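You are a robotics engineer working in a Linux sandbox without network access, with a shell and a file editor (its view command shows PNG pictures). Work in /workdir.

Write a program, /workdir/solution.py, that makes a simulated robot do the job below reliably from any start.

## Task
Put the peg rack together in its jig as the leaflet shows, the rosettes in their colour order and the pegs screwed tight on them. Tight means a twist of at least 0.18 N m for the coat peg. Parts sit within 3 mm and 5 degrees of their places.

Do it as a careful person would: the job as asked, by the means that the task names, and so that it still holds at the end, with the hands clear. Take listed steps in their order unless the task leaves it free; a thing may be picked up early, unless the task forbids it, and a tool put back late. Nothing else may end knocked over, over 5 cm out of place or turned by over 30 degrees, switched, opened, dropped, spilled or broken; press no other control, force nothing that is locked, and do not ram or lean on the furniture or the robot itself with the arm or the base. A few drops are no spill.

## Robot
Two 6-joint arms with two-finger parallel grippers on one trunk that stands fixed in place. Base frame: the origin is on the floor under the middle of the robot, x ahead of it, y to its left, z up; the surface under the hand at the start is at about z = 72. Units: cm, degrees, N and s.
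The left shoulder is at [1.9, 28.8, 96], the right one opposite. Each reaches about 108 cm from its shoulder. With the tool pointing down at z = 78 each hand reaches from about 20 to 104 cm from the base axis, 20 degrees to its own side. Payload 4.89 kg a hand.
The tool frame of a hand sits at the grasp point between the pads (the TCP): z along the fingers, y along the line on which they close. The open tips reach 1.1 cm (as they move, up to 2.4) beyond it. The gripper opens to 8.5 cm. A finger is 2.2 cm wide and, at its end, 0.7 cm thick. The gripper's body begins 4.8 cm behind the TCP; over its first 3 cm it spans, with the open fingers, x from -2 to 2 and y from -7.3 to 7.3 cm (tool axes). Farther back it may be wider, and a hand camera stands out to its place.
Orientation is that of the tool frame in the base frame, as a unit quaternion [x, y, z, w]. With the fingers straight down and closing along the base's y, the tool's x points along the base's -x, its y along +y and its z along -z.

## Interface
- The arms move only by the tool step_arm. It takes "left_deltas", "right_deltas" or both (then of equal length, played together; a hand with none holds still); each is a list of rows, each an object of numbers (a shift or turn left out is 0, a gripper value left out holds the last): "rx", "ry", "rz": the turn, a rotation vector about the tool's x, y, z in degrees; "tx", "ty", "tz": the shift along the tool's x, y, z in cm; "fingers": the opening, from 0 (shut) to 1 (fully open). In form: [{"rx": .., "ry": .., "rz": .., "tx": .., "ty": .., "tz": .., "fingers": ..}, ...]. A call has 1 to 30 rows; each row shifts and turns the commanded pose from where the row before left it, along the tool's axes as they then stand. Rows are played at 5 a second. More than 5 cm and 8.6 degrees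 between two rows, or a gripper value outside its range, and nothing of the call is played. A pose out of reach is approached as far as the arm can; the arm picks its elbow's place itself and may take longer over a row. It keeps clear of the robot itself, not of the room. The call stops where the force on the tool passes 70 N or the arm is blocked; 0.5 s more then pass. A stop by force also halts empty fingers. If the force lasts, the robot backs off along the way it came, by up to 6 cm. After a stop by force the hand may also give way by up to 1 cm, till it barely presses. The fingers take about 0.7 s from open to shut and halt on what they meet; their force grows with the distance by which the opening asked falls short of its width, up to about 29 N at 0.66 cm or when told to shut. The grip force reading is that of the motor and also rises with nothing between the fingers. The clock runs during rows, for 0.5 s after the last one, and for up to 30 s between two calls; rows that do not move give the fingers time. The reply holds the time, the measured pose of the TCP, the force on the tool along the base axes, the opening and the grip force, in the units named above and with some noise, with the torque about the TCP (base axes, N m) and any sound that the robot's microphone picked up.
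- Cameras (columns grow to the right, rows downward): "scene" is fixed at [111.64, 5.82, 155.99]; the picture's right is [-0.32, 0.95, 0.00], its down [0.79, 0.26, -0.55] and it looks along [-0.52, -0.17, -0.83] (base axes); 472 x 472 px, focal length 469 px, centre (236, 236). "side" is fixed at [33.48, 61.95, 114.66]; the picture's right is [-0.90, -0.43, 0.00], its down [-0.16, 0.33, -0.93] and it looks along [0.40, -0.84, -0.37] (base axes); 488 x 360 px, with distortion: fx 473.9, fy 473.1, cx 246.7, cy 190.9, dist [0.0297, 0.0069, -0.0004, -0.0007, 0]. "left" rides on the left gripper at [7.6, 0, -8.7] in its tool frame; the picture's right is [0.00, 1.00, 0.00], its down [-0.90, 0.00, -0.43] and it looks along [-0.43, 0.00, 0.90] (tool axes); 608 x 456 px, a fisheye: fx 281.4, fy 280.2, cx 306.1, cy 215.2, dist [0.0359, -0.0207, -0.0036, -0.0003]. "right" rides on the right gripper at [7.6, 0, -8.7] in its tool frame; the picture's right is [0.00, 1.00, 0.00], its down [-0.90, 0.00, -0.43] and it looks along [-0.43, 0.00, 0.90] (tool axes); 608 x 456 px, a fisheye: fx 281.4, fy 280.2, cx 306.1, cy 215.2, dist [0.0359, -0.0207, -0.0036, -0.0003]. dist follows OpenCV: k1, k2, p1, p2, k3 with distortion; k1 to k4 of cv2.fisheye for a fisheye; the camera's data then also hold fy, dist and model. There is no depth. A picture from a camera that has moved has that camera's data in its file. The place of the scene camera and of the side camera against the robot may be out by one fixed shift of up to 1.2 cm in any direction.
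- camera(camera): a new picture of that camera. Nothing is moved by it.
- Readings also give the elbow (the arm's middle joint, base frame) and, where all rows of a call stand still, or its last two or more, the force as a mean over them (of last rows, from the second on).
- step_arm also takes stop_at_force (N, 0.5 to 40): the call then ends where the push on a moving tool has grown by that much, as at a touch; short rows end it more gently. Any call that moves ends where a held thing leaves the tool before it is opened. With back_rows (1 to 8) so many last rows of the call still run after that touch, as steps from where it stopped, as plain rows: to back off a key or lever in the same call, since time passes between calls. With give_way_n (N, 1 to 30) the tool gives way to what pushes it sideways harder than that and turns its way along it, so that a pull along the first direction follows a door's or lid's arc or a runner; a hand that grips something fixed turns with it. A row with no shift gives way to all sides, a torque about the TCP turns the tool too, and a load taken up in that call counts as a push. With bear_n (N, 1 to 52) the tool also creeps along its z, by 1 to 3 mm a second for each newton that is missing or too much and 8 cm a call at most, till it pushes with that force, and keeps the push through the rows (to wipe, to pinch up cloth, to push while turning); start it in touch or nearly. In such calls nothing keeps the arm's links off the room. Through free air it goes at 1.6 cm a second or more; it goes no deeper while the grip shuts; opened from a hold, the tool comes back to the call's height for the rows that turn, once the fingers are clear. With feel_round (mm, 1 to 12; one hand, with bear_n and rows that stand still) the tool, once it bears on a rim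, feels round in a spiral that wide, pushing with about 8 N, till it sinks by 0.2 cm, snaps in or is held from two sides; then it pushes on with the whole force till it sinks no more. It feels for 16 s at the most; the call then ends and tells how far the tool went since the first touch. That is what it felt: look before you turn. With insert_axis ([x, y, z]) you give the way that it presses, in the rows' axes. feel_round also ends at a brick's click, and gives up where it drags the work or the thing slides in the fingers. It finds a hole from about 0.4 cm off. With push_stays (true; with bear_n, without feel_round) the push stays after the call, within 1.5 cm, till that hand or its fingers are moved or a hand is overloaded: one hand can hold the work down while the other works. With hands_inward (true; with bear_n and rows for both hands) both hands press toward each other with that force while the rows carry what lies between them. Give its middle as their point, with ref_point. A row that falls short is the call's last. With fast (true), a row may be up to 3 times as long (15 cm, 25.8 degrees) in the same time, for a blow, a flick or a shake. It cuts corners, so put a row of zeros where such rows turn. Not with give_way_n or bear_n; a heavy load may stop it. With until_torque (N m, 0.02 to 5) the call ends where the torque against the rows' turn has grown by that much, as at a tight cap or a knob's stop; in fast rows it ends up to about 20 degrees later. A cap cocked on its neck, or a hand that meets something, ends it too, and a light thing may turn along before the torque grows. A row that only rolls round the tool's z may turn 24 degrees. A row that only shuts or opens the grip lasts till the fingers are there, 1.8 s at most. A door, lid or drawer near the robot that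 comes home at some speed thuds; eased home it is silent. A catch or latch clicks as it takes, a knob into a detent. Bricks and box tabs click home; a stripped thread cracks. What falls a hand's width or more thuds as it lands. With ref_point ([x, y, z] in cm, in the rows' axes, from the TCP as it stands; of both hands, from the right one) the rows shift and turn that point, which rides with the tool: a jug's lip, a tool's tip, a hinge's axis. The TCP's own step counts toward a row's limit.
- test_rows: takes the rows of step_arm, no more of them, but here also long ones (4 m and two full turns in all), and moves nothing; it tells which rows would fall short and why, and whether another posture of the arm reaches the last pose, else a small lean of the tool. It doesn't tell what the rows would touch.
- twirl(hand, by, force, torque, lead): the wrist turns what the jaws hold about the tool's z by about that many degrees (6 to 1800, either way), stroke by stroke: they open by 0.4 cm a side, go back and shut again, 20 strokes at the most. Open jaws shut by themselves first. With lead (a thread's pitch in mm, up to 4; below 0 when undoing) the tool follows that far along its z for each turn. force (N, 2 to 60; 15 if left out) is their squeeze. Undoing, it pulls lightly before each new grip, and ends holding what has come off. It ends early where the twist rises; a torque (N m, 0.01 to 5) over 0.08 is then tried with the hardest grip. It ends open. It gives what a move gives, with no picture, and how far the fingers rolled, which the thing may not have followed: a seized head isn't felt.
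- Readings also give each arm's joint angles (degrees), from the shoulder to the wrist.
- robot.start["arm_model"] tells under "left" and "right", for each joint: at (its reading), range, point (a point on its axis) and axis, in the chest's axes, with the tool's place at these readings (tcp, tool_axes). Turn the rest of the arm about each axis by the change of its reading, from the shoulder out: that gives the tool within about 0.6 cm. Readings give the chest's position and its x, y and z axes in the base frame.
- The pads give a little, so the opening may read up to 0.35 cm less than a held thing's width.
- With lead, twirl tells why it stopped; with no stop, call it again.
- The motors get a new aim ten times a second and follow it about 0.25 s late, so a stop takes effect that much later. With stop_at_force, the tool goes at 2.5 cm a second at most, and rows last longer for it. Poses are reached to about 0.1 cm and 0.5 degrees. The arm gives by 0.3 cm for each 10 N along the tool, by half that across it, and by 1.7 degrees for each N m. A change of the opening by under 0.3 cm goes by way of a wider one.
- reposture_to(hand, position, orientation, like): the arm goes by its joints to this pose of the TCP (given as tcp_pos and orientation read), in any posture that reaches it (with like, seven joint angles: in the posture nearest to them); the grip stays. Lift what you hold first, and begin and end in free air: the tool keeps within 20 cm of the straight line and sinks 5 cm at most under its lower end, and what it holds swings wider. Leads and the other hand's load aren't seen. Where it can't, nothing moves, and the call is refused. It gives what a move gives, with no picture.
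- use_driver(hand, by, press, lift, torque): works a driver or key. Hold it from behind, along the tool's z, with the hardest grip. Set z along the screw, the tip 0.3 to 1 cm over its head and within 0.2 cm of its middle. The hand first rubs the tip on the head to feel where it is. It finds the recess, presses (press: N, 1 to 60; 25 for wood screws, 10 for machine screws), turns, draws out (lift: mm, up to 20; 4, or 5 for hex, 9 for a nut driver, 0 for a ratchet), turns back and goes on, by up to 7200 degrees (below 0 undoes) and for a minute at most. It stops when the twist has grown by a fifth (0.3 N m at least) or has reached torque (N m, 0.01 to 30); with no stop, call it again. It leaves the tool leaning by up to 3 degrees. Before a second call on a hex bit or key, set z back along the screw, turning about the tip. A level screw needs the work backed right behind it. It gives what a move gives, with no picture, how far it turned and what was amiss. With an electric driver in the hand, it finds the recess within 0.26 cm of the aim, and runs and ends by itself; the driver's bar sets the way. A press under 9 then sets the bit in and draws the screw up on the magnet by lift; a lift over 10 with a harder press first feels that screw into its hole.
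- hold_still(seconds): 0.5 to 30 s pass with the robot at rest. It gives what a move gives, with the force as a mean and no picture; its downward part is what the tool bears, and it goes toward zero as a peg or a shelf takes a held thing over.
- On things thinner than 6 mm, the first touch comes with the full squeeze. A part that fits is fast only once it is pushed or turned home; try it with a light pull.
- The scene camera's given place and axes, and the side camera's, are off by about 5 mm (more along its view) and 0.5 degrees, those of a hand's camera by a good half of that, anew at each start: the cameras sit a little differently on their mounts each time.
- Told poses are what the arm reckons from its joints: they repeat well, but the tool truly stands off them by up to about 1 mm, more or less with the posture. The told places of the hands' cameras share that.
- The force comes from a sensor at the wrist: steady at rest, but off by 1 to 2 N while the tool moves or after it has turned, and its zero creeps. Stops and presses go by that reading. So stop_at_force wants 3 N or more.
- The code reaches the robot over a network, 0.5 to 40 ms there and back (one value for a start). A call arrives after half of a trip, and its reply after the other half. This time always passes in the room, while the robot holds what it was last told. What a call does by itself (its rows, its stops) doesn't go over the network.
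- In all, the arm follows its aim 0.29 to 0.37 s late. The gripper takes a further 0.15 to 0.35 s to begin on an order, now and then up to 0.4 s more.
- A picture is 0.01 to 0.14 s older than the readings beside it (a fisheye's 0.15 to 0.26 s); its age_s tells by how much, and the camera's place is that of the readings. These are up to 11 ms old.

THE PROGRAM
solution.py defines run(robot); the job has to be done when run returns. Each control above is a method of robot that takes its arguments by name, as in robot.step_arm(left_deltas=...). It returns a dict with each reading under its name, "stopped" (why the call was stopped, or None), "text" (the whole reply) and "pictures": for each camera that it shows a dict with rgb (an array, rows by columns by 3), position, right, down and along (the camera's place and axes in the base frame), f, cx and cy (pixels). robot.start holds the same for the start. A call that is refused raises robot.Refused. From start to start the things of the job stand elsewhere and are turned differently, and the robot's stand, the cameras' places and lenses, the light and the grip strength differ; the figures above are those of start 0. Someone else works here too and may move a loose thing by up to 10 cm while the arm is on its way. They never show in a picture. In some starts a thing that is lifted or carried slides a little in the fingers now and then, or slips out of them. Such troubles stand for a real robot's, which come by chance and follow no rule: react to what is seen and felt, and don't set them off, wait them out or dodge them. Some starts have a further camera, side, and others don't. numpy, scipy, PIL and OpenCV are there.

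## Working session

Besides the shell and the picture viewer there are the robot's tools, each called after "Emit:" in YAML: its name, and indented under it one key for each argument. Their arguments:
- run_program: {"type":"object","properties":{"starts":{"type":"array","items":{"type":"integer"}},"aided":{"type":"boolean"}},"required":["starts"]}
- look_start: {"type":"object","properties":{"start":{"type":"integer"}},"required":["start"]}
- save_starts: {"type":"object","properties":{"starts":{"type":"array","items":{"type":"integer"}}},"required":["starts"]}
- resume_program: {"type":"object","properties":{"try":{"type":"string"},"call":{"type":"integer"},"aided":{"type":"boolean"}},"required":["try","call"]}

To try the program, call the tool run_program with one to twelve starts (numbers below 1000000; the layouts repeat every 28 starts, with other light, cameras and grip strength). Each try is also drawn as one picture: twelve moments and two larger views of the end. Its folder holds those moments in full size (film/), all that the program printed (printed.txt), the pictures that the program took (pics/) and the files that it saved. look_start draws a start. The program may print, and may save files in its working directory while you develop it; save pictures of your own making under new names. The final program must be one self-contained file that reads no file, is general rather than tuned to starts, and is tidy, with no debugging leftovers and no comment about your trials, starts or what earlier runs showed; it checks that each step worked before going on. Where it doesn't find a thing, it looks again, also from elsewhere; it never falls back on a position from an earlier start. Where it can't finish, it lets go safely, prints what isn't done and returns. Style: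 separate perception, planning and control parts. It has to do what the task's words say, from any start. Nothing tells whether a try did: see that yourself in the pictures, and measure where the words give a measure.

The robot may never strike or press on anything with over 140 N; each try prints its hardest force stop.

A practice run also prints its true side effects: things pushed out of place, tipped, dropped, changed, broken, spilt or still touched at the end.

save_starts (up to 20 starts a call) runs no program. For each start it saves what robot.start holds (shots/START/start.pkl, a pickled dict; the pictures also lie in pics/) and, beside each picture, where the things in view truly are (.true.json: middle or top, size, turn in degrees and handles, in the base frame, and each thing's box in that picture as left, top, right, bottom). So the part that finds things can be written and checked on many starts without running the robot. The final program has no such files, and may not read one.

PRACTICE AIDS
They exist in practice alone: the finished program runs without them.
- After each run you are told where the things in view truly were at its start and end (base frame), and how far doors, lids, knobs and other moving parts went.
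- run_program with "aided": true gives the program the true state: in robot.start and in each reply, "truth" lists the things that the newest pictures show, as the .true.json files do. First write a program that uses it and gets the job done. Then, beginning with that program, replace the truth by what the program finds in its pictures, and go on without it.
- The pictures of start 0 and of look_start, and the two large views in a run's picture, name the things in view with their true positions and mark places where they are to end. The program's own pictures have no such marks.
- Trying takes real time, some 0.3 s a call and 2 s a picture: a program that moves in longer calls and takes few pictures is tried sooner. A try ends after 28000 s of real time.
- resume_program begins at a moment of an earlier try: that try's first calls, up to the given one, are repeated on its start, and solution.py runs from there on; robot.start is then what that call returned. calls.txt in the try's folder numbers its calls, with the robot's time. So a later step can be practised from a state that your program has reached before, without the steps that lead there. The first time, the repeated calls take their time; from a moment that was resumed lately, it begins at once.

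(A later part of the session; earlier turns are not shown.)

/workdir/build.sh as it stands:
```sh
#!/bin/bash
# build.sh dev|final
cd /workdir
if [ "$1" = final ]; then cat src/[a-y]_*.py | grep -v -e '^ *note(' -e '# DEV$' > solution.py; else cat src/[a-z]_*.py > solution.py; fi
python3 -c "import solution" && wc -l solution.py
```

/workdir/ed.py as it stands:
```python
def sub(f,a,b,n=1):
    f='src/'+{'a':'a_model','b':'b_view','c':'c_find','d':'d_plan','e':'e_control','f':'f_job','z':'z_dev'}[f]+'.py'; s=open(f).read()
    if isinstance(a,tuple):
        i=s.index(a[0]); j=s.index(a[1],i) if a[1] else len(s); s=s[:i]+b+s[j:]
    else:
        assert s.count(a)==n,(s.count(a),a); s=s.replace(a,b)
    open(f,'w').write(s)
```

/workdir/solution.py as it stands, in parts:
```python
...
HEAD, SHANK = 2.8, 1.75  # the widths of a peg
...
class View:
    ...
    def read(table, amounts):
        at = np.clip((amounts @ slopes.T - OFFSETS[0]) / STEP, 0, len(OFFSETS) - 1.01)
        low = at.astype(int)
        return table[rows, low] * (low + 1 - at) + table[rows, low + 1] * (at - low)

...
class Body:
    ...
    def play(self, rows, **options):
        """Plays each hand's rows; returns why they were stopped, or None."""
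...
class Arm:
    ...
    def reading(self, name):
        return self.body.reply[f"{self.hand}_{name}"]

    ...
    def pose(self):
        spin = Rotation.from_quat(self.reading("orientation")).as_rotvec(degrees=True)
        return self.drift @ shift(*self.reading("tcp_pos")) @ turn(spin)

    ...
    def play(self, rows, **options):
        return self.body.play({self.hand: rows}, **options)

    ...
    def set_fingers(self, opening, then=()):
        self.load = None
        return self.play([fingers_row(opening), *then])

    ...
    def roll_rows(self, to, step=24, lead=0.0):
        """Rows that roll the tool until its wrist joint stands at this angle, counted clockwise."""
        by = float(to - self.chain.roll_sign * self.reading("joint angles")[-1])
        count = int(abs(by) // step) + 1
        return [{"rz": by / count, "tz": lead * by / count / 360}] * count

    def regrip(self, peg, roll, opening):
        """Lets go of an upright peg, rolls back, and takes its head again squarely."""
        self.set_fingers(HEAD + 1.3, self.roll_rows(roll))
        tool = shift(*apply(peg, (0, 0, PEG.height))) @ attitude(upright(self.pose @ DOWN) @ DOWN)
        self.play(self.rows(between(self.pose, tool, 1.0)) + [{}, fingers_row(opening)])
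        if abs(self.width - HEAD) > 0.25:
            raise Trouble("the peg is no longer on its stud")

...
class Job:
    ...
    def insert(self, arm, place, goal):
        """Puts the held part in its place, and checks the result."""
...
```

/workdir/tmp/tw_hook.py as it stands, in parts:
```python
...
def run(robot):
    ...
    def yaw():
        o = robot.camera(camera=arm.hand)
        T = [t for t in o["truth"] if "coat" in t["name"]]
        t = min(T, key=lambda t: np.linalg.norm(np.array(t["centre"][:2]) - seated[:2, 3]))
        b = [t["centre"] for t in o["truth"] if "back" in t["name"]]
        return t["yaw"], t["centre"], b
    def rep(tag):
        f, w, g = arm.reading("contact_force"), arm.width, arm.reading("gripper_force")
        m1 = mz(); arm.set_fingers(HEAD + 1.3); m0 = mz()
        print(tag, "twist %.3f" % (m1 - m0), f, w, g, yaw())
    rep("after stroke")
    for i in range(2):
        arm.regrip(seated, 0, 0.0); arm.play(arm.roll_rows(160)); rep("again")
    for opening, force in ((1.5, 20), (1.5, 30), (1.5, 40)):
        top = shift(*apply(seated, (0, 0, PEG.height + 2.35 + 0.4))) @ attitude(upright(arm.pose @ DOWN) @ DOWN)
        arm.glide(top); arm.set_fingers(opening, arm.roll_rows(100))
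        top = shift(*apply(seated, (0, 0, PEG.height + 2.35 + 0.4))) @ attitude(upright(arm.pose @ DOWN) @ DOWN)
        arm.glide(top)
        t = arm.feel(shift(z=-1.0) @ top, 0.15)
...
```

Emit:
resume_program:
  try: "031_start1030"
  call: 140
  aided: true

```text
start 1030: the program ran to its end; ended at 367 s after 60 calls; force stops 0; side effects: pr peg0 is still touched; picture: runs/032_start1030/film.png
truly, at the start (base frame, cm): red rosette middle [64.5, 34.0, 74.3], turned -90.0 degrees; yellow rosette middle [52.5, 34.0, 74.3], turned -90.0 degrees; green rosette middle [70.5, 34.0, 74.3], turned -90.0 degrees; blue rosette middle [58.5, 34.0, 74.3], turned -90.0 degrees; shelf bracket middle [51.5, 16.0, 76.5], turned -90.0 degrees; shelf bracket middle [51.5, 7.0, 76.5], turned -90.0 degrees; shelf bracket middle [51.5, -2.0, 76.5], turned -90.0 degrees; rack shelf middle [73.3, 7.0, 77.1], turned -90.0 degrees; coat peg middle [50.9, -15.4, 75.7], turned 76.0 degrees; coat peg middle [53.5, -20.9, 75.7], turned 38.0 degrees; coat peg middle [65.7, -23.6, 75.7], turned -32.0 degrees; coat peg middle [79.2, -11.7, 74.8], turned -2.0 degrees; sanding block middle [75.0, 46.5, 73.5], turned -2.0 degrees; small scrubbing brush middle [74.5, 54.3, 73.7], turned 2.0 degrees; rack back middle [63.5, 7.0, 74.7], turned -90.0 degrees; rack jig middle [61.5, 7.0, 73.3], turned -90.0 degrees
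truly, at the end (base frame, cm): red rosette middle [60.8, 20.5, 75.1], turned -91.0 degrees; yellow rosette middle [60.8, 12.5, 75.1], turned -91.0 degrees; green rosette middle [60.7, 1.5, 75.1], turned -90.0 degrees; blue rosette middle [60.7, -6.5, 75.1], turned -105.0 degrees; shelf bracket middle [51.5, 16.0, 76.5], turned -90.0 degrees; shelf bracket middle [51.5, 7.0, 76.5], turned -90.0 degrees; shelf bracket middle [51.5, -2.0, 76.5], turned -90.0 degrees; rack shelf middle [73.3, 7.0, 77.1], turned -90.0 degrees; coat peg middle [60.8, 20.5, 78.3], turned 62.0 degrees; coat peg middle [53.5, -20.9, 75.7], turned 38.0 degrees; coat peg middle [65.7, -23.6, 75.7], turned -32.0 degrees; coat peg middle [79.2, -11.7, 74.8], turned -2.0 degrees; rack back middle [63.5, 7.0, 74.7], turned -90.0 degrees; rack jig middle [61.5, 7.0, 73.3], turned -90.0 degrees; sanding block middle [75.0, 46.5, 73.5], turned -2.0 degrees; small scrubbing brush middle [74.5, 54.3, 73.7], turned 2.0 degrees
after stroke twist 0.077 [0.5, -0.3, 0.1] 2.77 20.8 (64.0, [60.7, 20.5, 78.3], [[63.5, 7.0, 74.7]])
again twist 0.057 [-1.4, 0.1, 0.8] 2.77 20.2 (63.0, [60.7, 20.5, 78.3], [[63.5, 7.0, 74.7]])
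again twist 0.070 [0.6, -0.2, 0.2] 2.77 20.6 (63.0, [60.7, 20.5, 78.3], [[63.5, 7.0, 74.7]])
press 20 True 2.41 None [-2.4, -5.9, 19.7] 1.66 twist 0.057 (63.0, [60.7, 20.5, 78.3], [[63.5, 7.0, 74.7]])
press 30 True 2.40 None [-1.5, -8.7, 31.1] 1.69 twist 0.127 (63.0, [60.8, 20.5, 78.3], [[63.5, 7.0, 74.7]])
press 40 True 2.39 None [-2.9, -12.8, 40.6] 1.76 twist 0.137 (62.0, [60.8, 20.5, 78.3], [[63.5, 7.0, 74.7]])
```

```bash
cd /workdir && python - <<'E'
s=open('tmp/tw_hook.py').read()
s=s[:s.index('    rep("after stroke")')]+'''
    arm.set_fingers(HEAD + 1.3); print("final", yaw()[0])
    arm.regrip(seated, 150, 0.0); arm.play(arm.roll_rows(70)); arm.set_fingers(HEAD + 1.3); print("undone", yaw()[0])
    y = yaw()[0]
    for i in range(22):
        by = 5 if y < 112 else min(24, y - 105)
        arm.regrip(seated, 140, 0.0); a = arm.reading("moment")[2]
        arm.play(arm.roll_rows(140 + by)); m1 = arm.reading("moment")[2]
        arm.set_fingers(HEAD + 1.3); m0 = arm.reading("moment")[2]
        y = yaw()[0]
        print("yaw %.0f twist %.2f (%.2f)" % (y, m1 - m0, m1 - a), end="; ")
'''
open('tmp/tw_hook2.py','w').write(s)
E
./build.sh final && cat tmp/tw_hook2.py >> solution.py
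```

```text
1958 solution.py
```

Emit:
resume_program:
  try: "031_start1030"
  call: 140
  aided: true

```text
start 1030: the program ran to its end; ended at 407 s after 118 calls; force stops 0; side effects: none; picture: runs/033_start1030/film.png
truly, at the start (base frame, cm): red rosette middle [64.5, 34.0, 74.3], turned -90.0 degrees; yellow rosette middle [52.5, 34.0, 74.3], turned -90.0 degrees; green rosette middle [70.5, 34.0, 74.3], turned -90.0 degrees; blue rosette middle [58.5, 34.0, 74.3], turned -90.0 degrees; shelf bracket middle [51.5, 16.0, 76.5], turned -90.0 degrees; shelf bracket middle [51.5, 7.0, 76.5], turned -90.0 degrees; shelf bracket middle [51.5, -2.0, 76.5], turned -90.0 degrees; rack shelf middle [73.3, 7.0, 77.1], turned -90.0 degrees; coat peg middle [50.9, -15.4, 75.7], turned 76.0 degrees; coat peg middle [53.5, -20.9, 75.7], turned 38.0 degrees; coat peg middle [65.7, -23.6, 75.7], turned -32.0 degrees; coat peg middle [79.2, -11.7, 74.8], turned -2.0 degrees; sanding block middle [75.0, 46.5, 73.5], turned -2.0 degrees; small scrubbing brush middle [74.5, 54.3, 73.7], turned 2.0 degrees; rack back middle [63.5, 7.0, 74.7], turned -90.0 degrees; rack jig middle [61.5, 7.0, 73.3], turned -90.0 degrees
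truly, at the end (base frame, cm): red rosette middle [60.8, 20.5, 75.1], turned -91.0 degrees; yellow rosette middle [60.8, 12.5, 75.1], turned -91.0 degrees; green rosette middle [60.7, 1.5, 75.1], turned -90.0 degrees; blue rosette middle [60.7, -6.5, 75.1], turned -105.0 degrees; shelf bracket middle [51.5, 16.0, 76.5], turned -90.0 degrees; shelf bracket middle [51.5, 7.0, 76.5], turned -90.0 degrees; shelf bracket middle [51.5, -2.0, 76.5], turned -90.0 degrees; rack shelf middle [73.3, 7.0, 77.1], turned -90.0 degrees; coat peg middle [60.8, 20.5, 78.3], turned 64.0 degrees; coat peg middle [53.5, -20.9, 75.7], turned 38.0 degrees; coat peg middle [65.7, -23.6, 75.7], turned -32.0 degrees; coat peg middle [79.2, -11.7, 74.8], turned -2.0 degrees; rack back middle [63.5, 7.0, 74.7], turned -90.0 degrees; rack jig middle [61.5, 7.0, 73.3], turned -90.0 degrees; sanding block middle [75.0, 46.5, 73.5], turned -2.0 degrees; small scrubbing brush middle [74.5, 54.3, 73.7], turned 2.0 degrees
final 64.0
undone 81.0
yaw 76 twist 0.13 (0.12); yaw 72 twist 0.17 (0.15); yaw 68 twist 0.21 (0.21); yaw 68 twist 0.21 (0.21); yaw 68 twist 0.20 (0.20); yaw 67 twist 0.17 (0.18); yaw 67 twist 0.19 (0.18); yaw 67 twist 0.20 (0.20); yaw 66 twist 0.17 (0.20); yaw 66 twist 0.21 (0.19); yaw 66 twist 0.17 (0.17); yaw 66 twist 0.18 (0.15); yaw 66 twist 0.16 (0.17); yaw 65 twist 0.16 (0.15); yaw 65 twist 0.17 (0.18); yaw 65 twist 0.20 (0.19); yaw 65 twist 0.19 (0.18); yaw 65 twist 0.17 (0.15); yaw 65 twist 0.18 (0.19); yaw 64 twist 0.19 (0.17); yaw 64 twist 0.17 (0.15); yaw 64 twist 0.18 (0.17);
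```

```bash
cd /workdir && python - <<'E'
import sys; sys.path.insert(0,'.')
from ed import sub
sub('d', "costs += np.linalg.norm(ends[:, :3, 0] - pose[:3, 0], axis=1)", "costs += np.minimum(8 * np.linalg.norm(ends[:, :3, 0] - pose[:3, 0], axis=1), 2)")
E
./build.sh final; awk 'length>100' solution.py | wc -l; sed -n 520,960p solution.py
```

```text
1958 solution.py
0
    def confirm(self, support):
        """Whether this support confirms the part. A faint one, as in shadow, is doubted once."""
        confirmed = (support or 0) >= (BARELY_SEEN if self.doubted else FAINTLY_SEEN)
        self.doubted |= not confirmed
        return confirmed


@lru_cache
def jig_heights():
    """A map of the jig's heights round the rack, in steps of a millimetre."""
    heights = np.full((800, 800), TABLE_Z)
    for solid in JIG:
        x, y = (np.abs(np.arange(800) / 10 - 40 - solid.pose[i, 3]) < solid.half[i] for i in (0, 1))
        heights[np.ix_(x, y)] = np.maximum(heights[np.ix_(x, y)], solid.pose[2, 3] + solid.half[2])
    return heights


@dataclass
class Bench:
    """What is known about the things on the table."""
    rack: np.ndarray
    parts: list = field(default_factory=list)

    def things(self, but=()):
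        """The solids of all the parts whose places are known."""
        return [solid for part in self.parts if part.pose is not None and part not in but
                for solid in moved(part.shape.solids, part.pose)]

    def solids(self, but=()):
        return moved(JIG + PINS, self.rack) + self.things(but)

    def loose(self):
        return [part for part in self.parts if not part.fitted and part.shape is not LEAFLET]

    def ground(self, points):
        """The height of the table, jig or back under each point."""
        flat = apply(inverse(self.rack), points)[..., :2]
        index = np.clip(np.rint((flat + 40) * 10).astype(int), 0, 799)
        return jig_heights()[index[..., 0], index[..., 1]] + self.rack[2, 3]

    def sunk_by(self, shape, pose):
        """How far a shape at this pose would have to rise to rest on the ground."""
        core = np.array(shape.core)
        balls = apply(pose, core[:, :3])
        return (self.ground(balls) + core[:, 3] - balls[:, 2]).max()

    def wood_tone(self, view):
        """How the jig's plate looks where it is well lit, or None if too little of it shows."""
        spots = apply(self.rack, lattice(np.arange(-14.5, 11), np.arange(-31, 32), [PLATE_Z]))
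        spots = spots[view.shows(spots, self.solids())]
        if len(spots) < 30:
            return None
        tones = sample(view.tones, view.project(spots))
        return np.median(tones[tones[:, 0] >= np.median(tones[:, 0])], 0)


def find_jig(views):
    """The rack's rough pose: a bright plate with the dark back on it, on a dark table."""
    def covered(rectangle, cells, margin=0.0):
        low, high = np.reshape(rectangle, (2, 2)).T
        return ((cells[..., :2] > low - margin) & (cells[..., :2] < high + margin)).all(-1)

    cells = lattice(np.arange(-18.25, 10, 0.5), np.arange(-36.25, 36.5, 0.5), [0])[:, :, 0]
    pattern = np.float32(covered(PLATE, cells) & ~covered(BACK, cells))
    area = lattice(np.arange(-60, 60, 0.5), np.arange(-80, 80, 0.5), [PLATE_Z / 2])[:, :, 0]
    matches = []
    for yaw in range(-60, 61, 3):
        frame = shift(70, 0, TABLE_GUESS - TABLE_Z) @ turn(Z, yaw)
        points = apply(frame, area)
        seen = np.array([view.shows(points) for view in views])
        light = np.array([sample(view.rgb[..., 0] - view.rgb[..., 2] / 2, view.project(points))
                          for view in views])
        plan = np.float32(np.sqrt(np.abs((light * seen).sum(0) / (seen.sum(0) + 0.01))))
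        _, score, _, (column, row) = cv2.minMaxLoc(
            cv2.matchTemplate(plan, pattern, cv2.TM_CCOEFF_NORMED))
        matches.append((score, frame @ shift(*(area[row, column] - cells[0, 0])[:2])))
    score, rack = max(matches, key=lambda match: match[0])
    return rack if score > 0.45 else None


def fit_jig(views, bench, camera_spread, rack_spread):
    """Fits the edges of the back and the plate in one camera's views, which it corrects.

    Returns the correction of the camera on its mount, the rack's pose, and the edges' support.
    """
    mount, solids = shift(), bench.solids()
    faces = [[bench.rack, BACK, 0.0, "dark"], [bench.rack, PLATE, PLATE_Z, "wood"]]
    play = (0.08, 0.08, 0, 0, 0, 0.15)  # of the back in the jig
    for scale in (1.0, 0.4, 0.25):
        spread = scale * np.array([camera_spread, rack_spread, play])
        steps = np.diag(spread.ravel())[spread.ravel() > 0].reshape(-1, 3, 6)
        probes = []
        for view, loose in itertools.product(views, (0, 1)):
            pose, rectangle, z, colour = faces[loose]
            points, tangents = rim(rectangle, z, 0.8)
            points, tangents = apply(pose, points), tangents @ pose[:3, :3].T
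            near = np.linalg.norm(points - view.pose[:3, 3], axis=1) < 45
            seen = view.shows(points, solids) & near
            if seen.any():
                motions = [view.pose @ inverse(view.pose @ nudge(camera)) @ pose
                           @ nudge(rack + loose * slack) @ inverse(pose)
                           for camera, rack, slack in steps / 100]
                slopes, support = probe(view, points[seen], tangents[seen], colour, motions)
                glare = np.tile(0.3 * np.eye(2)[loose], (len(slopes), 1))  # bright sides look wider
                probes.append((np.hstack([100 * slopes, glare]), support))
        if not probes:
            return mount, bench.rack, 0.0
        amounts, found = best_match(*map(np.vstack, zip(*probes)), 1.0)
        camera, rack, slack = np.tensordot(amounts[:-2], steps, 1)
        mount = mount @ nudge(camera)
        for view in views:
            view.pose = view.pose @ nudge(camera)
        for loose, face in enumerate(faces):
            face[0] = face[0] @ nudge(rack + loose * slack)
    return mount, faces[0][0], float(found.mean())


CELL = 0.5
ROOM = lattice(np.arange(-23, 31, CELL), np.arange(-56, 52, CELL),
               np.arange(TABLE_Z + 0.3, 8, CELL))


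def coloured_cells(colour, views, bench, area):
    """Per cell of the room over the table, how well the views agree that it has this colour."""
    within = area.gap(apply(bench.rack, ROOM)) < 0
    points = apply(bench.rack, ROOM[within])
    like = np.array([sample(view.likeness(colour), view.project(points)) for view in views])
    likely = np.flatnonzero(like.sum(0) > 1.2)
    solids = bench.solids()
    seen = np.array([view.shows(points[likely], solids) for view in views])
    hits = (seen * like[:, likely]).sum(0)
    cells = np.zeros(within.shape, np.float32)
    cells.flat[np.flatnonzero(within)[likely]] = (ramp(hits, 1.0, 1.6) * hits
                                                  / (3 * seen.sum(0) - 2 * hits + 0.3))
    return cells


def likely_poses(shape, cells, bench):
    """Resting poses in which the shape fills coloured cells and little else, the best first."""
    def filling(points):
        index = np.rint((apply(inverse(bench.rack), points) - ROOM[0, 0, 0]) / CELL).astype(int)
        index = np.clip(index, 0, np.array(cells.shape) - 1)
        return cells[tuple(np.moveaxis(index, -1, 0))].mean(1)

    spots = apply(bench.rack, ROOM[:, :, 0][cv2.dilate(cells.max(2), None) > 0.4]) * (1, 1, 0)
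    centres, radii = np.array(shape.core)[:, :3], np.array(shape.core)[:, 3]
    guesses = []
    for rank, posture in enumerate(shape.attitudes if len(spots) else ()):
        pose = attitude(bench.rack) @ posture @ shift(*-centres.mean(0))
        inner = apply(pose, centres)
        outer = np.concatenate([inner + (radii[:, None] + 1.0) * way for way in (X, Y, -X, -Y)])
        outer = outer[np.min([s.moved(pose).gap(outer) for s in shape.solids], 0) > 0.6][::2]
        heights = (bench.ground(spots[:, None] + inner) + radii - inner[:, 2]).max(1)
        rest = spots + Z * heights[:, None]
        rest = np.vstack([rest, rest + Z])  # on the jig itself, or on top of another part
        merit = filling(rest[:, None] + inner) - 0.7 * filling(rest[:, None] + outer)
        merit[:len(spots)] += 0.2 if tilt_of(posture) < 1 else 0.08
        guesses += [(merit[i], rank, shift(*rest[i]) @ pose) for i in np.flatnonzero(merit > 0.25)]
    kept, per_spot = [], 3 if shape.round else 8
    for _, rank, pose in sorted(guesses, key=lambda guess: -guess[0])[:3000]:
        near = [r for r, p in kept if np.linalg.norm(shape.middle(p) - shape.middle(pose)) < 2.5]
        if len(near) < per_spot and rank not in near and len(kept) < 21 + 3 * per_spot:
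            kept.append((rank, pose))
    return [pose for _, pose in kept]


def upright(pose):
    return shift(*pose[:3, 3]) @ turn(swing(pose[:3, 2], Z)) @ attitude(pose)


def fit_part(part, pose, views, bench, spread, frame=None):
    """Fits a part's outline near this pose, wherever nothing else on the bench hides it."""
    others = bench.solids(but=[part])
    return fit_outline(part.shape, part.colour, pose, views, others, spread, frame)


def fit_resting(part, pose, views, bench, spread):
    """Fits a part that no hand holds. The long shelf is mainly free to turn about its length."""
    spread = np.multiply(spread, (1, 1, 1, 0.15, 1, 0.15) if part.shape is SHELF else 1)
    frame = shift(*part.shape.middle(pose)) @ attitude(bench.rack)
    return fit_part(part, pose, views, bench, spread, frame)


def refit(part, pose, views, bench, doubt=0.35):
    """Fits a resting part near this pose. One that rests level can only slide on what bears it."""
    if np.abs(pose[2, :3]).max() < 1 - 1e-8:
        spread = (doubt, doubt, 0.1, 3, 3, 8)
    elif part.shape is SHELF and abs((inverse(bench.rack) @ pose)[0, 3] - SHELF_GROOVE_X) < 0.15:
        spread = (0.02, doubt, 0, 0, 0, 0)
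    else:
        spread = (doubt, doubt, 0, 0, 0, 0 if part.shape.round else 3)
    return fit_resting(part, pose, views, bench, spread)


def is_gone(part, view, bench):
    """Whether the view plainly shows the part's last place, and no such part in it."""
    if np.linalg.norm(view.pose[:3, 3] - part.middle) > 36:
        return False
    points, _ = outline(part.shape, part.pose, view.pose[:3, 3])
    if view.shows(points, bench.solids(but=[part])).mean() < 0.6:
        return False
    support = refit(part, part.pose, [view], bench, 0.15)[1]
    return support is not None and support < BARELY_SEEN


def levelled(shape, pose, bench):
    """The pose close to this one in which the shape stands or lies flat on the ground, or None."""
    ups = [pose[:3, 2]] + [pose[:3, 1], -pose[:3, 1], -pose[:3, 0]] * (shape is BRACKET)
    righting = turn(swing(max(ups, key=lambda up: up[2]), Z))
    middle = shift(*shape.middle(pose))
    level = middle @ righting @ inverse(middle) @ pose
    lift = bench.sunk_by(shape, level)
    return shift(z=lift) @ level if angle_of(righting) < 15 and abs(lift) < 0.5 else None


def settle(part, guess, views, bench):
    """Fits a part freely near a guess; where it may as well rest level, it is taken to."""
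    views = sorted(views, key=lambda view: distance(view.pose, guess))[:6]
    pose, support = fit_resting(part, guess, views, bench, (0.35, 0.35, 0.3, 7, 7, 7))
    if support is None:
        return pose, 0.0
    if part.shape is ROSETTE and tilt_of(pose) > 90:
        pose = pose @ shift(z=ROSETTE.height) @ turn(X, 180)
    level = levelled(part.shape, pose, bench)
    if level is not None:
        level, as_level = refit(part, level, views, bench, 0.25)
        if (as_level or 0) > 0.88 * support:
            return level, max(as_level, support) + 0.02
    return pose, support


def right_way_round(part, pose, support, views, bench, flips):
    """Returns this fit, unless the views of a bracket's face clearly favour a lookalike."""
    def fit(guess, among):
        middle = guess @ shift(z=BRACKET.height / 2)
        return fit_part(part, guess, among, bench, (0.5, 0.05, 0.5, 1, 8, 1), middle)

    facing = [view for view in views if abs(unit(apply(inverse(pose), view.pose[:3, 3]))[1]) > 0.4]
    if part.shape is not BRACKET or not facing:
        return pose, support
    as_it_is = fit(pose, facing)[1] or 0
    rival, as_rival = max((fit(pose @ flip, facing) for flip in flips), key=lambda f: f[1] or 0)
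    return fit(rival, views) if (as_rival or 0) > 1.2 * as_it_is else (pose, support)


def fit_placed(part, pose, views, bench):
    """Fits a part that should be sitting on its stud or in its slot."""
    fit = fit_part(part, pose, views, bench, (0.1, 0.1, 0.15, 1, 1, 1))
    if part.shape is BRACKET:  # it may be propped up at one end
        fit = fit_resting(part, fit[0], views, bench, (0.3, 0.1, 0.4, 1, 5, 1))
    return right_way_round(part, *fit, views, bench, [LEGS_SWAPPED])


def fit_held(part, tool, views, bench):
    """The pose of a part between the pads, where it can slide and swing, and its support."""
    best, pads = (part.pose, 0.0), tool @ shift(z=1.2)
    for slide, swings in ((0.08, 0.8), (0.4, 5), (0.9, 18)):
        spread = (slide, 0.04, slide, 0.5, swings / (3 if part.shape is SHELF else 1), 0.4)
        pose, support = fit_part(part, part.pose, views, bench, spread, pads)
        if (support or 0) > 1.08 * best[1]:
            best = (pose, support)
    by_faces = abs(tool[:3, 1] @ part.pose[:3, 1]) > 0.9
    return right_way_round(part, *best, views, bench, LOOKALIKES) if by_faces else best


def seen_from_two_sides(points, views):
    ways = [view.pose[:3, 3] - points.mean(0) for view in views if view.shows(points).mean() > 0.7]
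    return any(angle_between(*pair) > 15 for pair in itertools.combinations(ways, 2))


def credit(shape, pose, support):
    """How far a fit is believed. Seen edge on, a standing bracket may pass for a toppled one."""
    return support * (1.12 if shape is BRACKET and tilt_of(pose) < 0.01 else 1)


def find_parts(missing, views, bench, area):
    """Gives the missing parts, all of one kind, the poses at which the views show such parts.

    A doubtful sighting only marks a spot for a closer look.
    """
    kind, waiting = missing[0], list(missing)
    guesses = likely_poses(kind.shape, coloured_cells(kind.colour, views, bench, area), bench)
    fits = [settle(kind, guess, views, bench) for guess in guesses]
    fits = [fit for fit in fits if fit[1] >= 0.75 * CLEARLY_SEEN[kind.shape]]
    for pose, support in sorted(fits, key=lambda fit: -credit(kind.shape, *fit)):
        if not waiting:
            break
        core = apply(pose, np.array(kind.shape.core)[:, :3])
        if min(solid.gap(core).min() for solid in moved(JIG, bench.rack) + bench.things()) <= 0:
            continue
        if support < CLEARLY_SEEN[kind.shape] or not seen_from_two_sides(core, views):
            waiting.pop().last_seen = kind.shape.middle(pose)
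            break
        waiting.pop().pose = pose


def find_ridge(views, bench):
    """The pose of the shelf's upper edge, whose plies make a long yellowish stripe, or None."""
    ys = np.linspace(-19.2, 19.2, 14)
    zigzag = np.resize((1, -1), len(ys))
    on, beside = 0.2 * zigzag + 1j * ys, np.r_[0.9 * zigzag + 1j * ys, 19.9j, -19.9j]

    def merit(guesses):
        x, y, z, yaw = guesses.T[..., None]
        flat = x + 1j * y + np.r_[on, beside] * np.exp(1j * np.radians(yaw))
        points = apply(bench.rack, np.stack(np.broadcast_arrays(flat.real, flat.imag, z), -1))
        seen = np.array([view.shows(points) for view in views])
        like = np.array([sample(view.likeness("ply"), view.project(points)) for view in views])
        like = (seen * like).sum(0) / (seen.sum(0) + 0.5)
        return like[:, :len(on)].mean(1) - 0.6 * like[:, len(on):].mean(1)

    chance = np.random.default_rng(0)
    low, high = (0, -10, 2, -15), (20, 10, 9, 15)
    guesses = chance.uniform(low, high, (12000, 4))
    for scatter in np.geomspace(1, 0.05, 8):
        best = guesses[np.argsort(-np.hstack([merit(few) for few in np.split(guesses, 10)]))[:30]]
        guesses = np.repeat(best, 40, 0) + scatter * chance.normal(0, (0.6, 2, 1, 1.5), (1200, 4))
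        guesses = np.clip(guesses, low, high)
    return bench.rack @ shift(*best[0, :3]) @ turn(Z, best[0, 3]) if merit(best[:1]) > 0.3 else None


def find_shelf(shelf, views, bench):
    """Gives the shelf its pose, if it shows in its groove, or standing or leaning near it."""
    in_groove = bench.rack @ shift(SHELF_GROOVE_X, 0, PLATE_Z)
    ridge = find_ridge(views, bench)
    x, y, z = (0, 0, 0) if ridge is None else apply(inverse(in_groove) @ ridge, -SHELF.height * Z)
    if abs(x) < 0.7 and abs(z) < 0.8:
        fits = [refit(shelf, in_groove @ shift(y=y), views, bench)]
    else:
        leaning = [ridge @ turn(Y, lean) @ shift(z=-SHELF.height) for lean in range(-60, 61, 6)]
        fits = [fit_outline(SHELF, shelf.colour, pose, views, bench.solids(),
                            (0.08, 0.3, 0.15, 0.4, 2.5, 0.2), ridge)
                for pose in leaning if abs(bench.sunk_by(SHELF, pose)) < 0.8]
    pose, support = max(fits, key=lambda fit: fit[1] or 0, default=(None, 0))
    if (support or 0) > CLEARLY_SEEN[SHELF]:
        shelf.pose = pose


def find_leaflet(views, bench):
    """The pose of the white sheet that leans behind the jig, or None."""
    def border(margin):
        across = np.linspace(SHEET[2] + 2, SHEET[3] - 2, 9)
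        sides = (SHEET[2] + margin, SHEET[3] - margin)
        return ([(0, y, margin) for y in across]
                + [(0, y, z) for y in sides for z in range(2, 20, 3)])

    places = apply(bench.rack, lattice(range(12, 30), range(-22, 26), [TABLE_Z + SHEET_FOOT]))
    places = places.reshape(-1, 3)
    solids = [s for part in bench.parts if part.shape is SHELF and part.pose is not None
              for s in moved(SHELF.solids, part.pose)]
    guesses = []
    for yaw in range(-20, 21, 5):
        pose = attitude(bench.rack) @ turn(Z, yaw) @ turn(Y, SHEET_LEAN)
        points = places[:, None, None] + apply(pose, [border(1.0), border(-1.0)])
        seen = np.array([view.shows(points, solids) for view in views])
        white = np.array([sample(view.likeness("paper"), view.project(points)) for view in views])
        inside, outside = ((seen * white).sum((0, 3)) / (seen.sum((0, 3)) + 5)).T
        best = np.argmax(inside - outside)
        guesses.append(((inside - outside)[best], shift(*places[best]) @ pose))
    pose = max(guesses, key=lambda guess: guess[0])[1]
    pose, support = fit_outline(LEAFLET, "paper", pose, views, bench.solids(),
                                (0.7, 0.7, 0, 0, 0, 3))
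    return pose if (support or 0) > CLEARLY_SEEN[LEAFLET] else None


HUES = {"red": 8, "yellow": 75, "green": 138, "blue": -125}


def read_colour_order(view, leaflet):
    """The rosettes' colours in the leaflet's second step, from left to right, or None."""
    shifts = lattice([0], np.arange(-1, 1.01, 0.1), np.arange(-1, 1.01, 0.1)).reshape(-1, 1, 1, 3)
    spot = lattice([0], (-0.2, 0, 0.2), (-0.1, 0.1)).reshape(-1, 3)
    points = apply(leaflet, shifts + SHEET_ROSETTES[:, None] + spot)
    paper = sample(view.tones, view.project(apply(leaflet, SHEET_ROSETTES - 3.5 * Z))).mean(0)
    _, red, yellow = (sample(view.tones, view.project(points)).mean(2) - paper).T
    tint = red + 1j * (yellow + 1.05 * red)
    match = {colour: np.abs(tint) * ramp(np.abs(wrapped(np.angle(tint, deg=True) - hue)), 35, 15)
             for colour, hue in HUES.items()}
    ranked = sorted((np.min([match[colour][i] for i, colour in enumerate(order)], 0).max(), order)
                    for order in itertools.permutations(HUES))
    (second, _), (first, order) = ranked[-2:]
    return order if first > max(0.1, 1.5 * second) else None


# ======================================================================================
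# Planning: what the arms reach, which grip to use, and which way to go
# ======================================================================================

SIDES = {"left": 1, "right": -1}
HOVER = 5.5  # how far over a part the hand stops to look at it


class Chain:
    """The joints of one arm."""

    def __init__(self, model, chest):
        self.real = np.linalg.norm(model["axis"], axis=1) > 0.5
        self.points = apply(chest, np.array(model["point"])[self.real])
        self.axes = unit(np.array(model["axis"])[self.real] @ chest[:3, :3].T)
        self.rest = np.array(model["at"])[self.real]
        self.low, self.high = np.array(model["range"])[self.real].T
        self.tool = chest @ pose_of(model["tcp"], model["tool_axes"])
        self.roll_sign = np.sign(self.axes[-1] @ self.tool[:3, 2])

    def forward(self, angles):
        """The tool's pose, and a point on each joint's axis with that axis."""
        pose, points, axes = shift(), [], []
        for point, axis, angle in zip(self.points, self.axes, angles - self.rest):
            points.append(apply(pose, point))
            axes.append(pose[:3, :3] @ axis)
            pose = pose @ shift(*point) @ turn(axis, angle) @ shift(*-point)
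        return pose @ self.tool, np.array(points), np.array(axes)

    def solve(self, goal):
        """The joint angles for a pose of the tool, in the starting posture, or None."""
        angles = self.rest.copy()
        for _ in range(16):
            pose, points, axes = self.forward(angles)
            across = pose[:3, :2]
            error = np.r_[goal[:3, 3] - pose[:3, 3], swing(pose[:3, 2], goal[:3, 2]) @ across]
            if np.abs(error).max() < 0.05:
                roll = turn_vector(inverse(pose) @ goal)[2]
                angles[-1] = wrapped(angles[-1] + self.roll_sign * roll)
                return angles
            sweeps = np.radians(np.cross(axes, pose[:3, 3] - points))
            rates = np.hstack([sweeps, axes @ across])[:-1]
            step = np.linalg.solve(rates @ rates.T + 1e-4 * np.eye(5), rates @ error)
            angles[:-1] += step * min(1, 20 / np.abs(step).max())
        return None

    def strain(self, angles):
        """Zero for an easy posture, more near the joints' limits, and infinite at them."""
        if angles is None:
            return np.inf
        elbow, wrist = angles[2], angles[4]
        spare = min(np.min(angles - self.low), np.min(self.high - angles), elbow - 8,
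                    abs(wrist) - 15, 165 - abs(wrist))
        return np.inf if spare < 8 else max(0.0, 25 - spare) / 8


def between(start, end, stride, roll=0.0):
```

```bash
cd /workdir && sed -n 60,282p src/f_job.py
```

```text
class Job:
    """Looks, plans and acts in turn until every place is filled."""

    def __init__(self, robot):
        self.body = Body(robot)
        self.arms = self.body.arms
        self.bench = Bench(None)
        self.planner = Planner({hand: arm.chain for hand, arm in self.arms.items()}, self.bench)
        self.places = []
        self.misfits = 0

    # ---------------------------------------------------------------- moving about

    def other(self, arm):
        return next(other for other in self.arms.values() if other is not arm)

    def travel(self, ends, opening=None):
        """Takes each arm in `ends` to its pose by a clear way; empty fingers open as asked."""
        for _ in range(3):
            rows = {}
            for arm, end in ends.items():
                way = self.planner.route(arm.hand, arm.pose, end, max(arm.width, opening or 0),
                                         arm.load, 3.0 if arm.load else 4.0)
                rows[arm.hand] = arm.rows(way) + [dict(row) for row in STILL]
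                if opening is not None:
                    rows[arm.hand][0].update(fingers_row(opening))
            if self.body.play(rows):
                raise Trouble("an arm was stopped on its way")
            ends = {arm: end for arm, end in ends.items() if distance(arm.pose, end) > 0.6
                    or angle_of(inverse(end) @ arm.pose) > 2}
            if not ends:
                return
            note("fell short", [six(inverse(end) @ arm.pose) for arm, end in ends.items()])
        raise Trouble("an arm did not get to where it was sent")

    def make_room(self, arm, poses):
        """Sends the other arm to where it is out of the way of these poses."""
        other = self.other(arm)
        self.travel({other: self.planner.standby(other.hand, [arm.pose, *poses])}, FULL_OPENING)

    # ---------------------------------------------------------------- looking

    def snap(self, arm):
        view = self.body.view(arm.hand)
        tones = (self.bench.wood_tone(view), arm.wood, np.median(view.tones, (0, 1)))
        view.wood = arm.wood = next(tone for tone in tones if tone is not None)
        return view

    def look(self, arm):
        """A new view, aligned with the rack by the edges of the back and the jig."""
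        view = self.snap(arm)
        _, rack, support = fit_jig([view], self.bench, np.zeros(6), (0.1, 0.1, 0, 0, 0, 0.12))
        arm.drift = self.bench.rack @ inverse(rack) if support > 0.3 else shift()
        self.misfits = 0 if support > 0.3 else self.misfits + 1
        view.pose = arm.drift @ view.pose
        arm.check_load()
        note("look", arm.hand, support, six(inverse(rack) @ self.bench.rack)[[0, 1, 5]], view=view, job=self)
        if self.misfits >= RACK_IN_DOUBT:
            raise Trouble("the rack is not where it was")
        return view

    def survey(self, stations, look):
        """Both hands look from several places; returns each arm's views."""
        views = {arm: [] for arm in self.arms.values()}
        for x, y, z, yaw in stations:
            self.travel({self.arms[hand]: self.planner.viewpoint(hand, x, side * y, z, side * yaw)
                         for hand, side in SIDES.items()}, FULL_OPENING)
            for arm in views:
                views[arm].append(look(arm))
        return views

    def find_rack(self):
        """Finds the rack, and how the hands' cameras sit; returns the views taken for it."""
        views = [self.body.view(*named) for named in self.body.robot.start["pictures"].items()]
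        for stations in (SURVEYS[0], SURVEYS[0], SURVEYS[0] + SURVEYS[1]):
            self.bench.rack = find_jig(views)
            if self.bench.rack is None:
                for hand, arm in self.arms.items():
                    arm.glide(shift(0, 6 * SIDES[hand], 3) @ arm.pose)
                views = [self.body.view(camera) for camera in ("scene", *SIDES)]
                continue
            taken = self.survey(stations, self.snap)
            views = [view for own in taken.values() for view in own]
            if self.calibrate(taken):
                self.feel_height()
                self.calibrate(taken)
                return views
        raise Trouble("the jig is not to be seen")

    def calibrate(self, views):
        """Fits the cameras' mounts and the rack's pose to each arm's views; True if they fit."""
        spreads = (0.35, 0.35, 0.35, 0.5, 0.5, 0.5), (0.8, 0.8, 0, 0, 0, 1.2)
        fits = {arm: fit_jig(own, self.bench, *spreads) for arm, own in views.items()}
        (_, one, support), (_, two, also) = fits.values()
        note("calibrate", *[(six(m), six(r), round(s, 2)) for m, r, s in fits.values()])
        if min(support, also) < 0.4 or distance(one, two) > 0.5:
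            return False
        for arm, (mount, _, _) in fits.items():
            arm.mount = arm.mount @ mount
        apart = inverse(one) @ two
        self.bench.rack = one @ nudge(np.r_[apart[:3, 3], turn_vector(apart)] / 2)
        return True

    def follow_rack(self):
        """Finds the rack anew if it has been shifted; the parts have mostly gone with it."""
        if self.misfits < RACK_IN_DOUBT:
            return
        old, taken = self.bench.rack, self.survey(SURVEYS[0], self.snap)
        rough = find_jig([view for own in taken.values() for view in own])
        if rough is not None:
            self.bench.rack = shift(z=old[2, 3] - rough[2, 3]) @ rough
        if not self.calibrate(taken):
            self.bench.rack = old
            raise Trouble("the back is not to be seen in its jig")
        self.misfits = 0
        for thing in self.places + self.bench.parts:
            if thing.pose is not None and thing.shape is not LEAFLET:
                thing.pose = self.bench.rack @ inverse(old) @ thing.pose

    def feel_height(self):
        """Corrects the rack's height by a light touch of shut fingers on the back."""
        spots = {hand: self.bench.rack @ shift(1.5, 14 * side, tip_reach(0)) @ DOWN
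                 for hand, side in SIDES.items()}
        risk, hand = min((self.planner.risk(hand, shift(z=2) @ spot, 0), hand)
                         for hand, spot in spots.items())
        if risk == np.inf:
            raise Trouble("the rack is out of reach")
        arm, touch = self.arms[hand], spots[hand]
        self.travel({arm: shift(z=12) @ touch}, 0)
        arm.glide(shift(z=2.5) @ touch)
        if not arm.feel(shift(z=-2.5) @ touch, 0.3):
            raise Trouble("the back is not where it was seen")
        note("height", arm.pose[2, 3] - touch[2, 3])
        self.bench.rack = shift(z=arm.pose[2, 3] - touch[2, 3]) @ self.bench.rack
        arm.glide(shift(z=12) @ touch, 4.0)

    def missing(self):
        return [part for part in self.bench.parts if part.pose is None]

    def review(self, views):
        """Forgets the places of parts that the views show to be there no longer.

        Of the fitted parts, only a bracket can be knocked out of its place.
        """
        for part in self.bench.parts:
            if (part.pose is not None and (part.shape is BRACKET or part in self.bench.loose())
                    and sum(is_gone(part, view, self.bench) for view in views) > len(views) / 3):
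                part.lose()

    def find_in_slots(self, views):
        """Sees whether a missing bracket or shelf sits in one of the open slots."""
        for place, part in itertools.product(self.places, self.missing()):
            if place.suits(part) and not (place.filled or part.fitted or part.shape.round):
                pose, support = fit_placed(part, place.pose, views, self.bench)
                note("in slot?", part, support, six(inverse(place.pose) @ pose))
                if (support or 0) > 1.15 * CLEARLY_SEEN[part.shape] and place.holds(pose):
                    place.receive(part)

    def find_missing(self, views, area):
        self.find_in_slots(views)
        for (shape, _), group in itertools.groupby(self.missing(), lambda p: (p.shape, p.colour)):
            parts = list(group)
            if shape is LEAFLET:
                parts[0].pose = find_leaflet(views, self.bench)
            elif shape is SHELF:
                find_shelf(parts[0], views, self.bench)
            else:
                find_parts(parts, views, self.bench, area)

    def search_round(self, spot, height):
        """Looks for the missing parts near a spot, from three sides."""
        x, y, _ = apply(inverse(self.bench.rack), spot)
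        arm = self.arms["left" if spot[1] > 0 else "right"]
        stations = [self.planner.viewpoint(arm.hand, x + dx, y + dy, height)
                    for dx, dy in ROUND_A_SPOT]
        self.make_room(arm, stations)
        views = []
        for station in stations:
            self.travel({arm: station}, FULL_OPENING)
            views.append(self.look(arm))
        self.review(views)
        self.find_missing(views, drum(17, -5, 10, x, y).moved(self.bench.rack))

    def follow_clues(self):
        """Looks wherever a small part was last seen, and again from nearer if that leaves doubt."""
        for height in (14, 12, 10):
            for part in self.missing():
                spot, part.last_seen = part.last_seen, None
                if part.pose is None and spot is not None and part.shape is not SHELF:
                    self.search_round(spot, height)
        for part in self.bench.parts:
            part.last_seen = None

    def search(self, wanted):
        """Looks for lost parts and for the wanted ones; returns the wanted ones that are there."""
        lost = [part for part in self.missing() if part.last_seen is not None]
        self.follow_clues()
        for stations in SURVEYS[::-1]:
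            if any(part.pose is None for part in lost) or all(part.pose is None for part in wanted):
                views = [view for own in self.survey(stations, self.look).values() for view in own]
                self.find_missing(views, NEAR_THE_JIG.moved(self.bench.rack))
                self.follow_clues()
        return [part for part in wanted if part.pose is not None and not part.fitted]

    def read_leaflet(self, leaflet):
        """The rosettes' colours from left to right, as the leaflet shows them."""
        arm = self.arms["left"]
        for back, aside in ((9, 0), (7, 3), (12, -3)):
            x, y, z = apply(inverse(self.bench.rack) @ leaflet.pose, SHEET_ROSETTES.mean(0))
            station = self.planner.viewpoint(arm.hand, x - back, y + aside, z + 7, pitch=40)
            self.make_room(arm, [upright(station @ DOWN) @ DOWN])
            self.travel({arm: station}, FULL_OPENING)
            view = self.snap(arm)
            pose, support = fit_outline(LEAFLET, "paper", leaflet.pose, [view], [],
                                        (0.4, 0.4, 0, 0, 0, 1))
            note("sheet", support, six(inverse(leaflet.pose) @ pose), view=view, job=self)
            fits = (support or 0) > CLEARLY_SEEN[LEAFLET]
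            order = read_colour_order(view, pose if fits else leaflet.pose)
            if order:
                return order
            found = find_leaflet([view], self.bench)
            leaflet.pose = leaflet.pose if found is None else found
        raise Trouble("the colour order cannot be read from the leaflet")
```

```bash
cd /workdir && grep -cE "note\(|DEV|open\(|truth" solution.py; tail -9 solution.py; cp -r src tmp/src_v034; cp solution.py tmp/solution_v034.py
```

```text
0

def run(robot):
    job = Job(robot)
    for stage in (job.assemble, job.withdraw):
        try:
            stage()
        except (Trouble, robot.Refused) as trouble:
            print(f"Giving up: {trouble}.")
    job.report()
```

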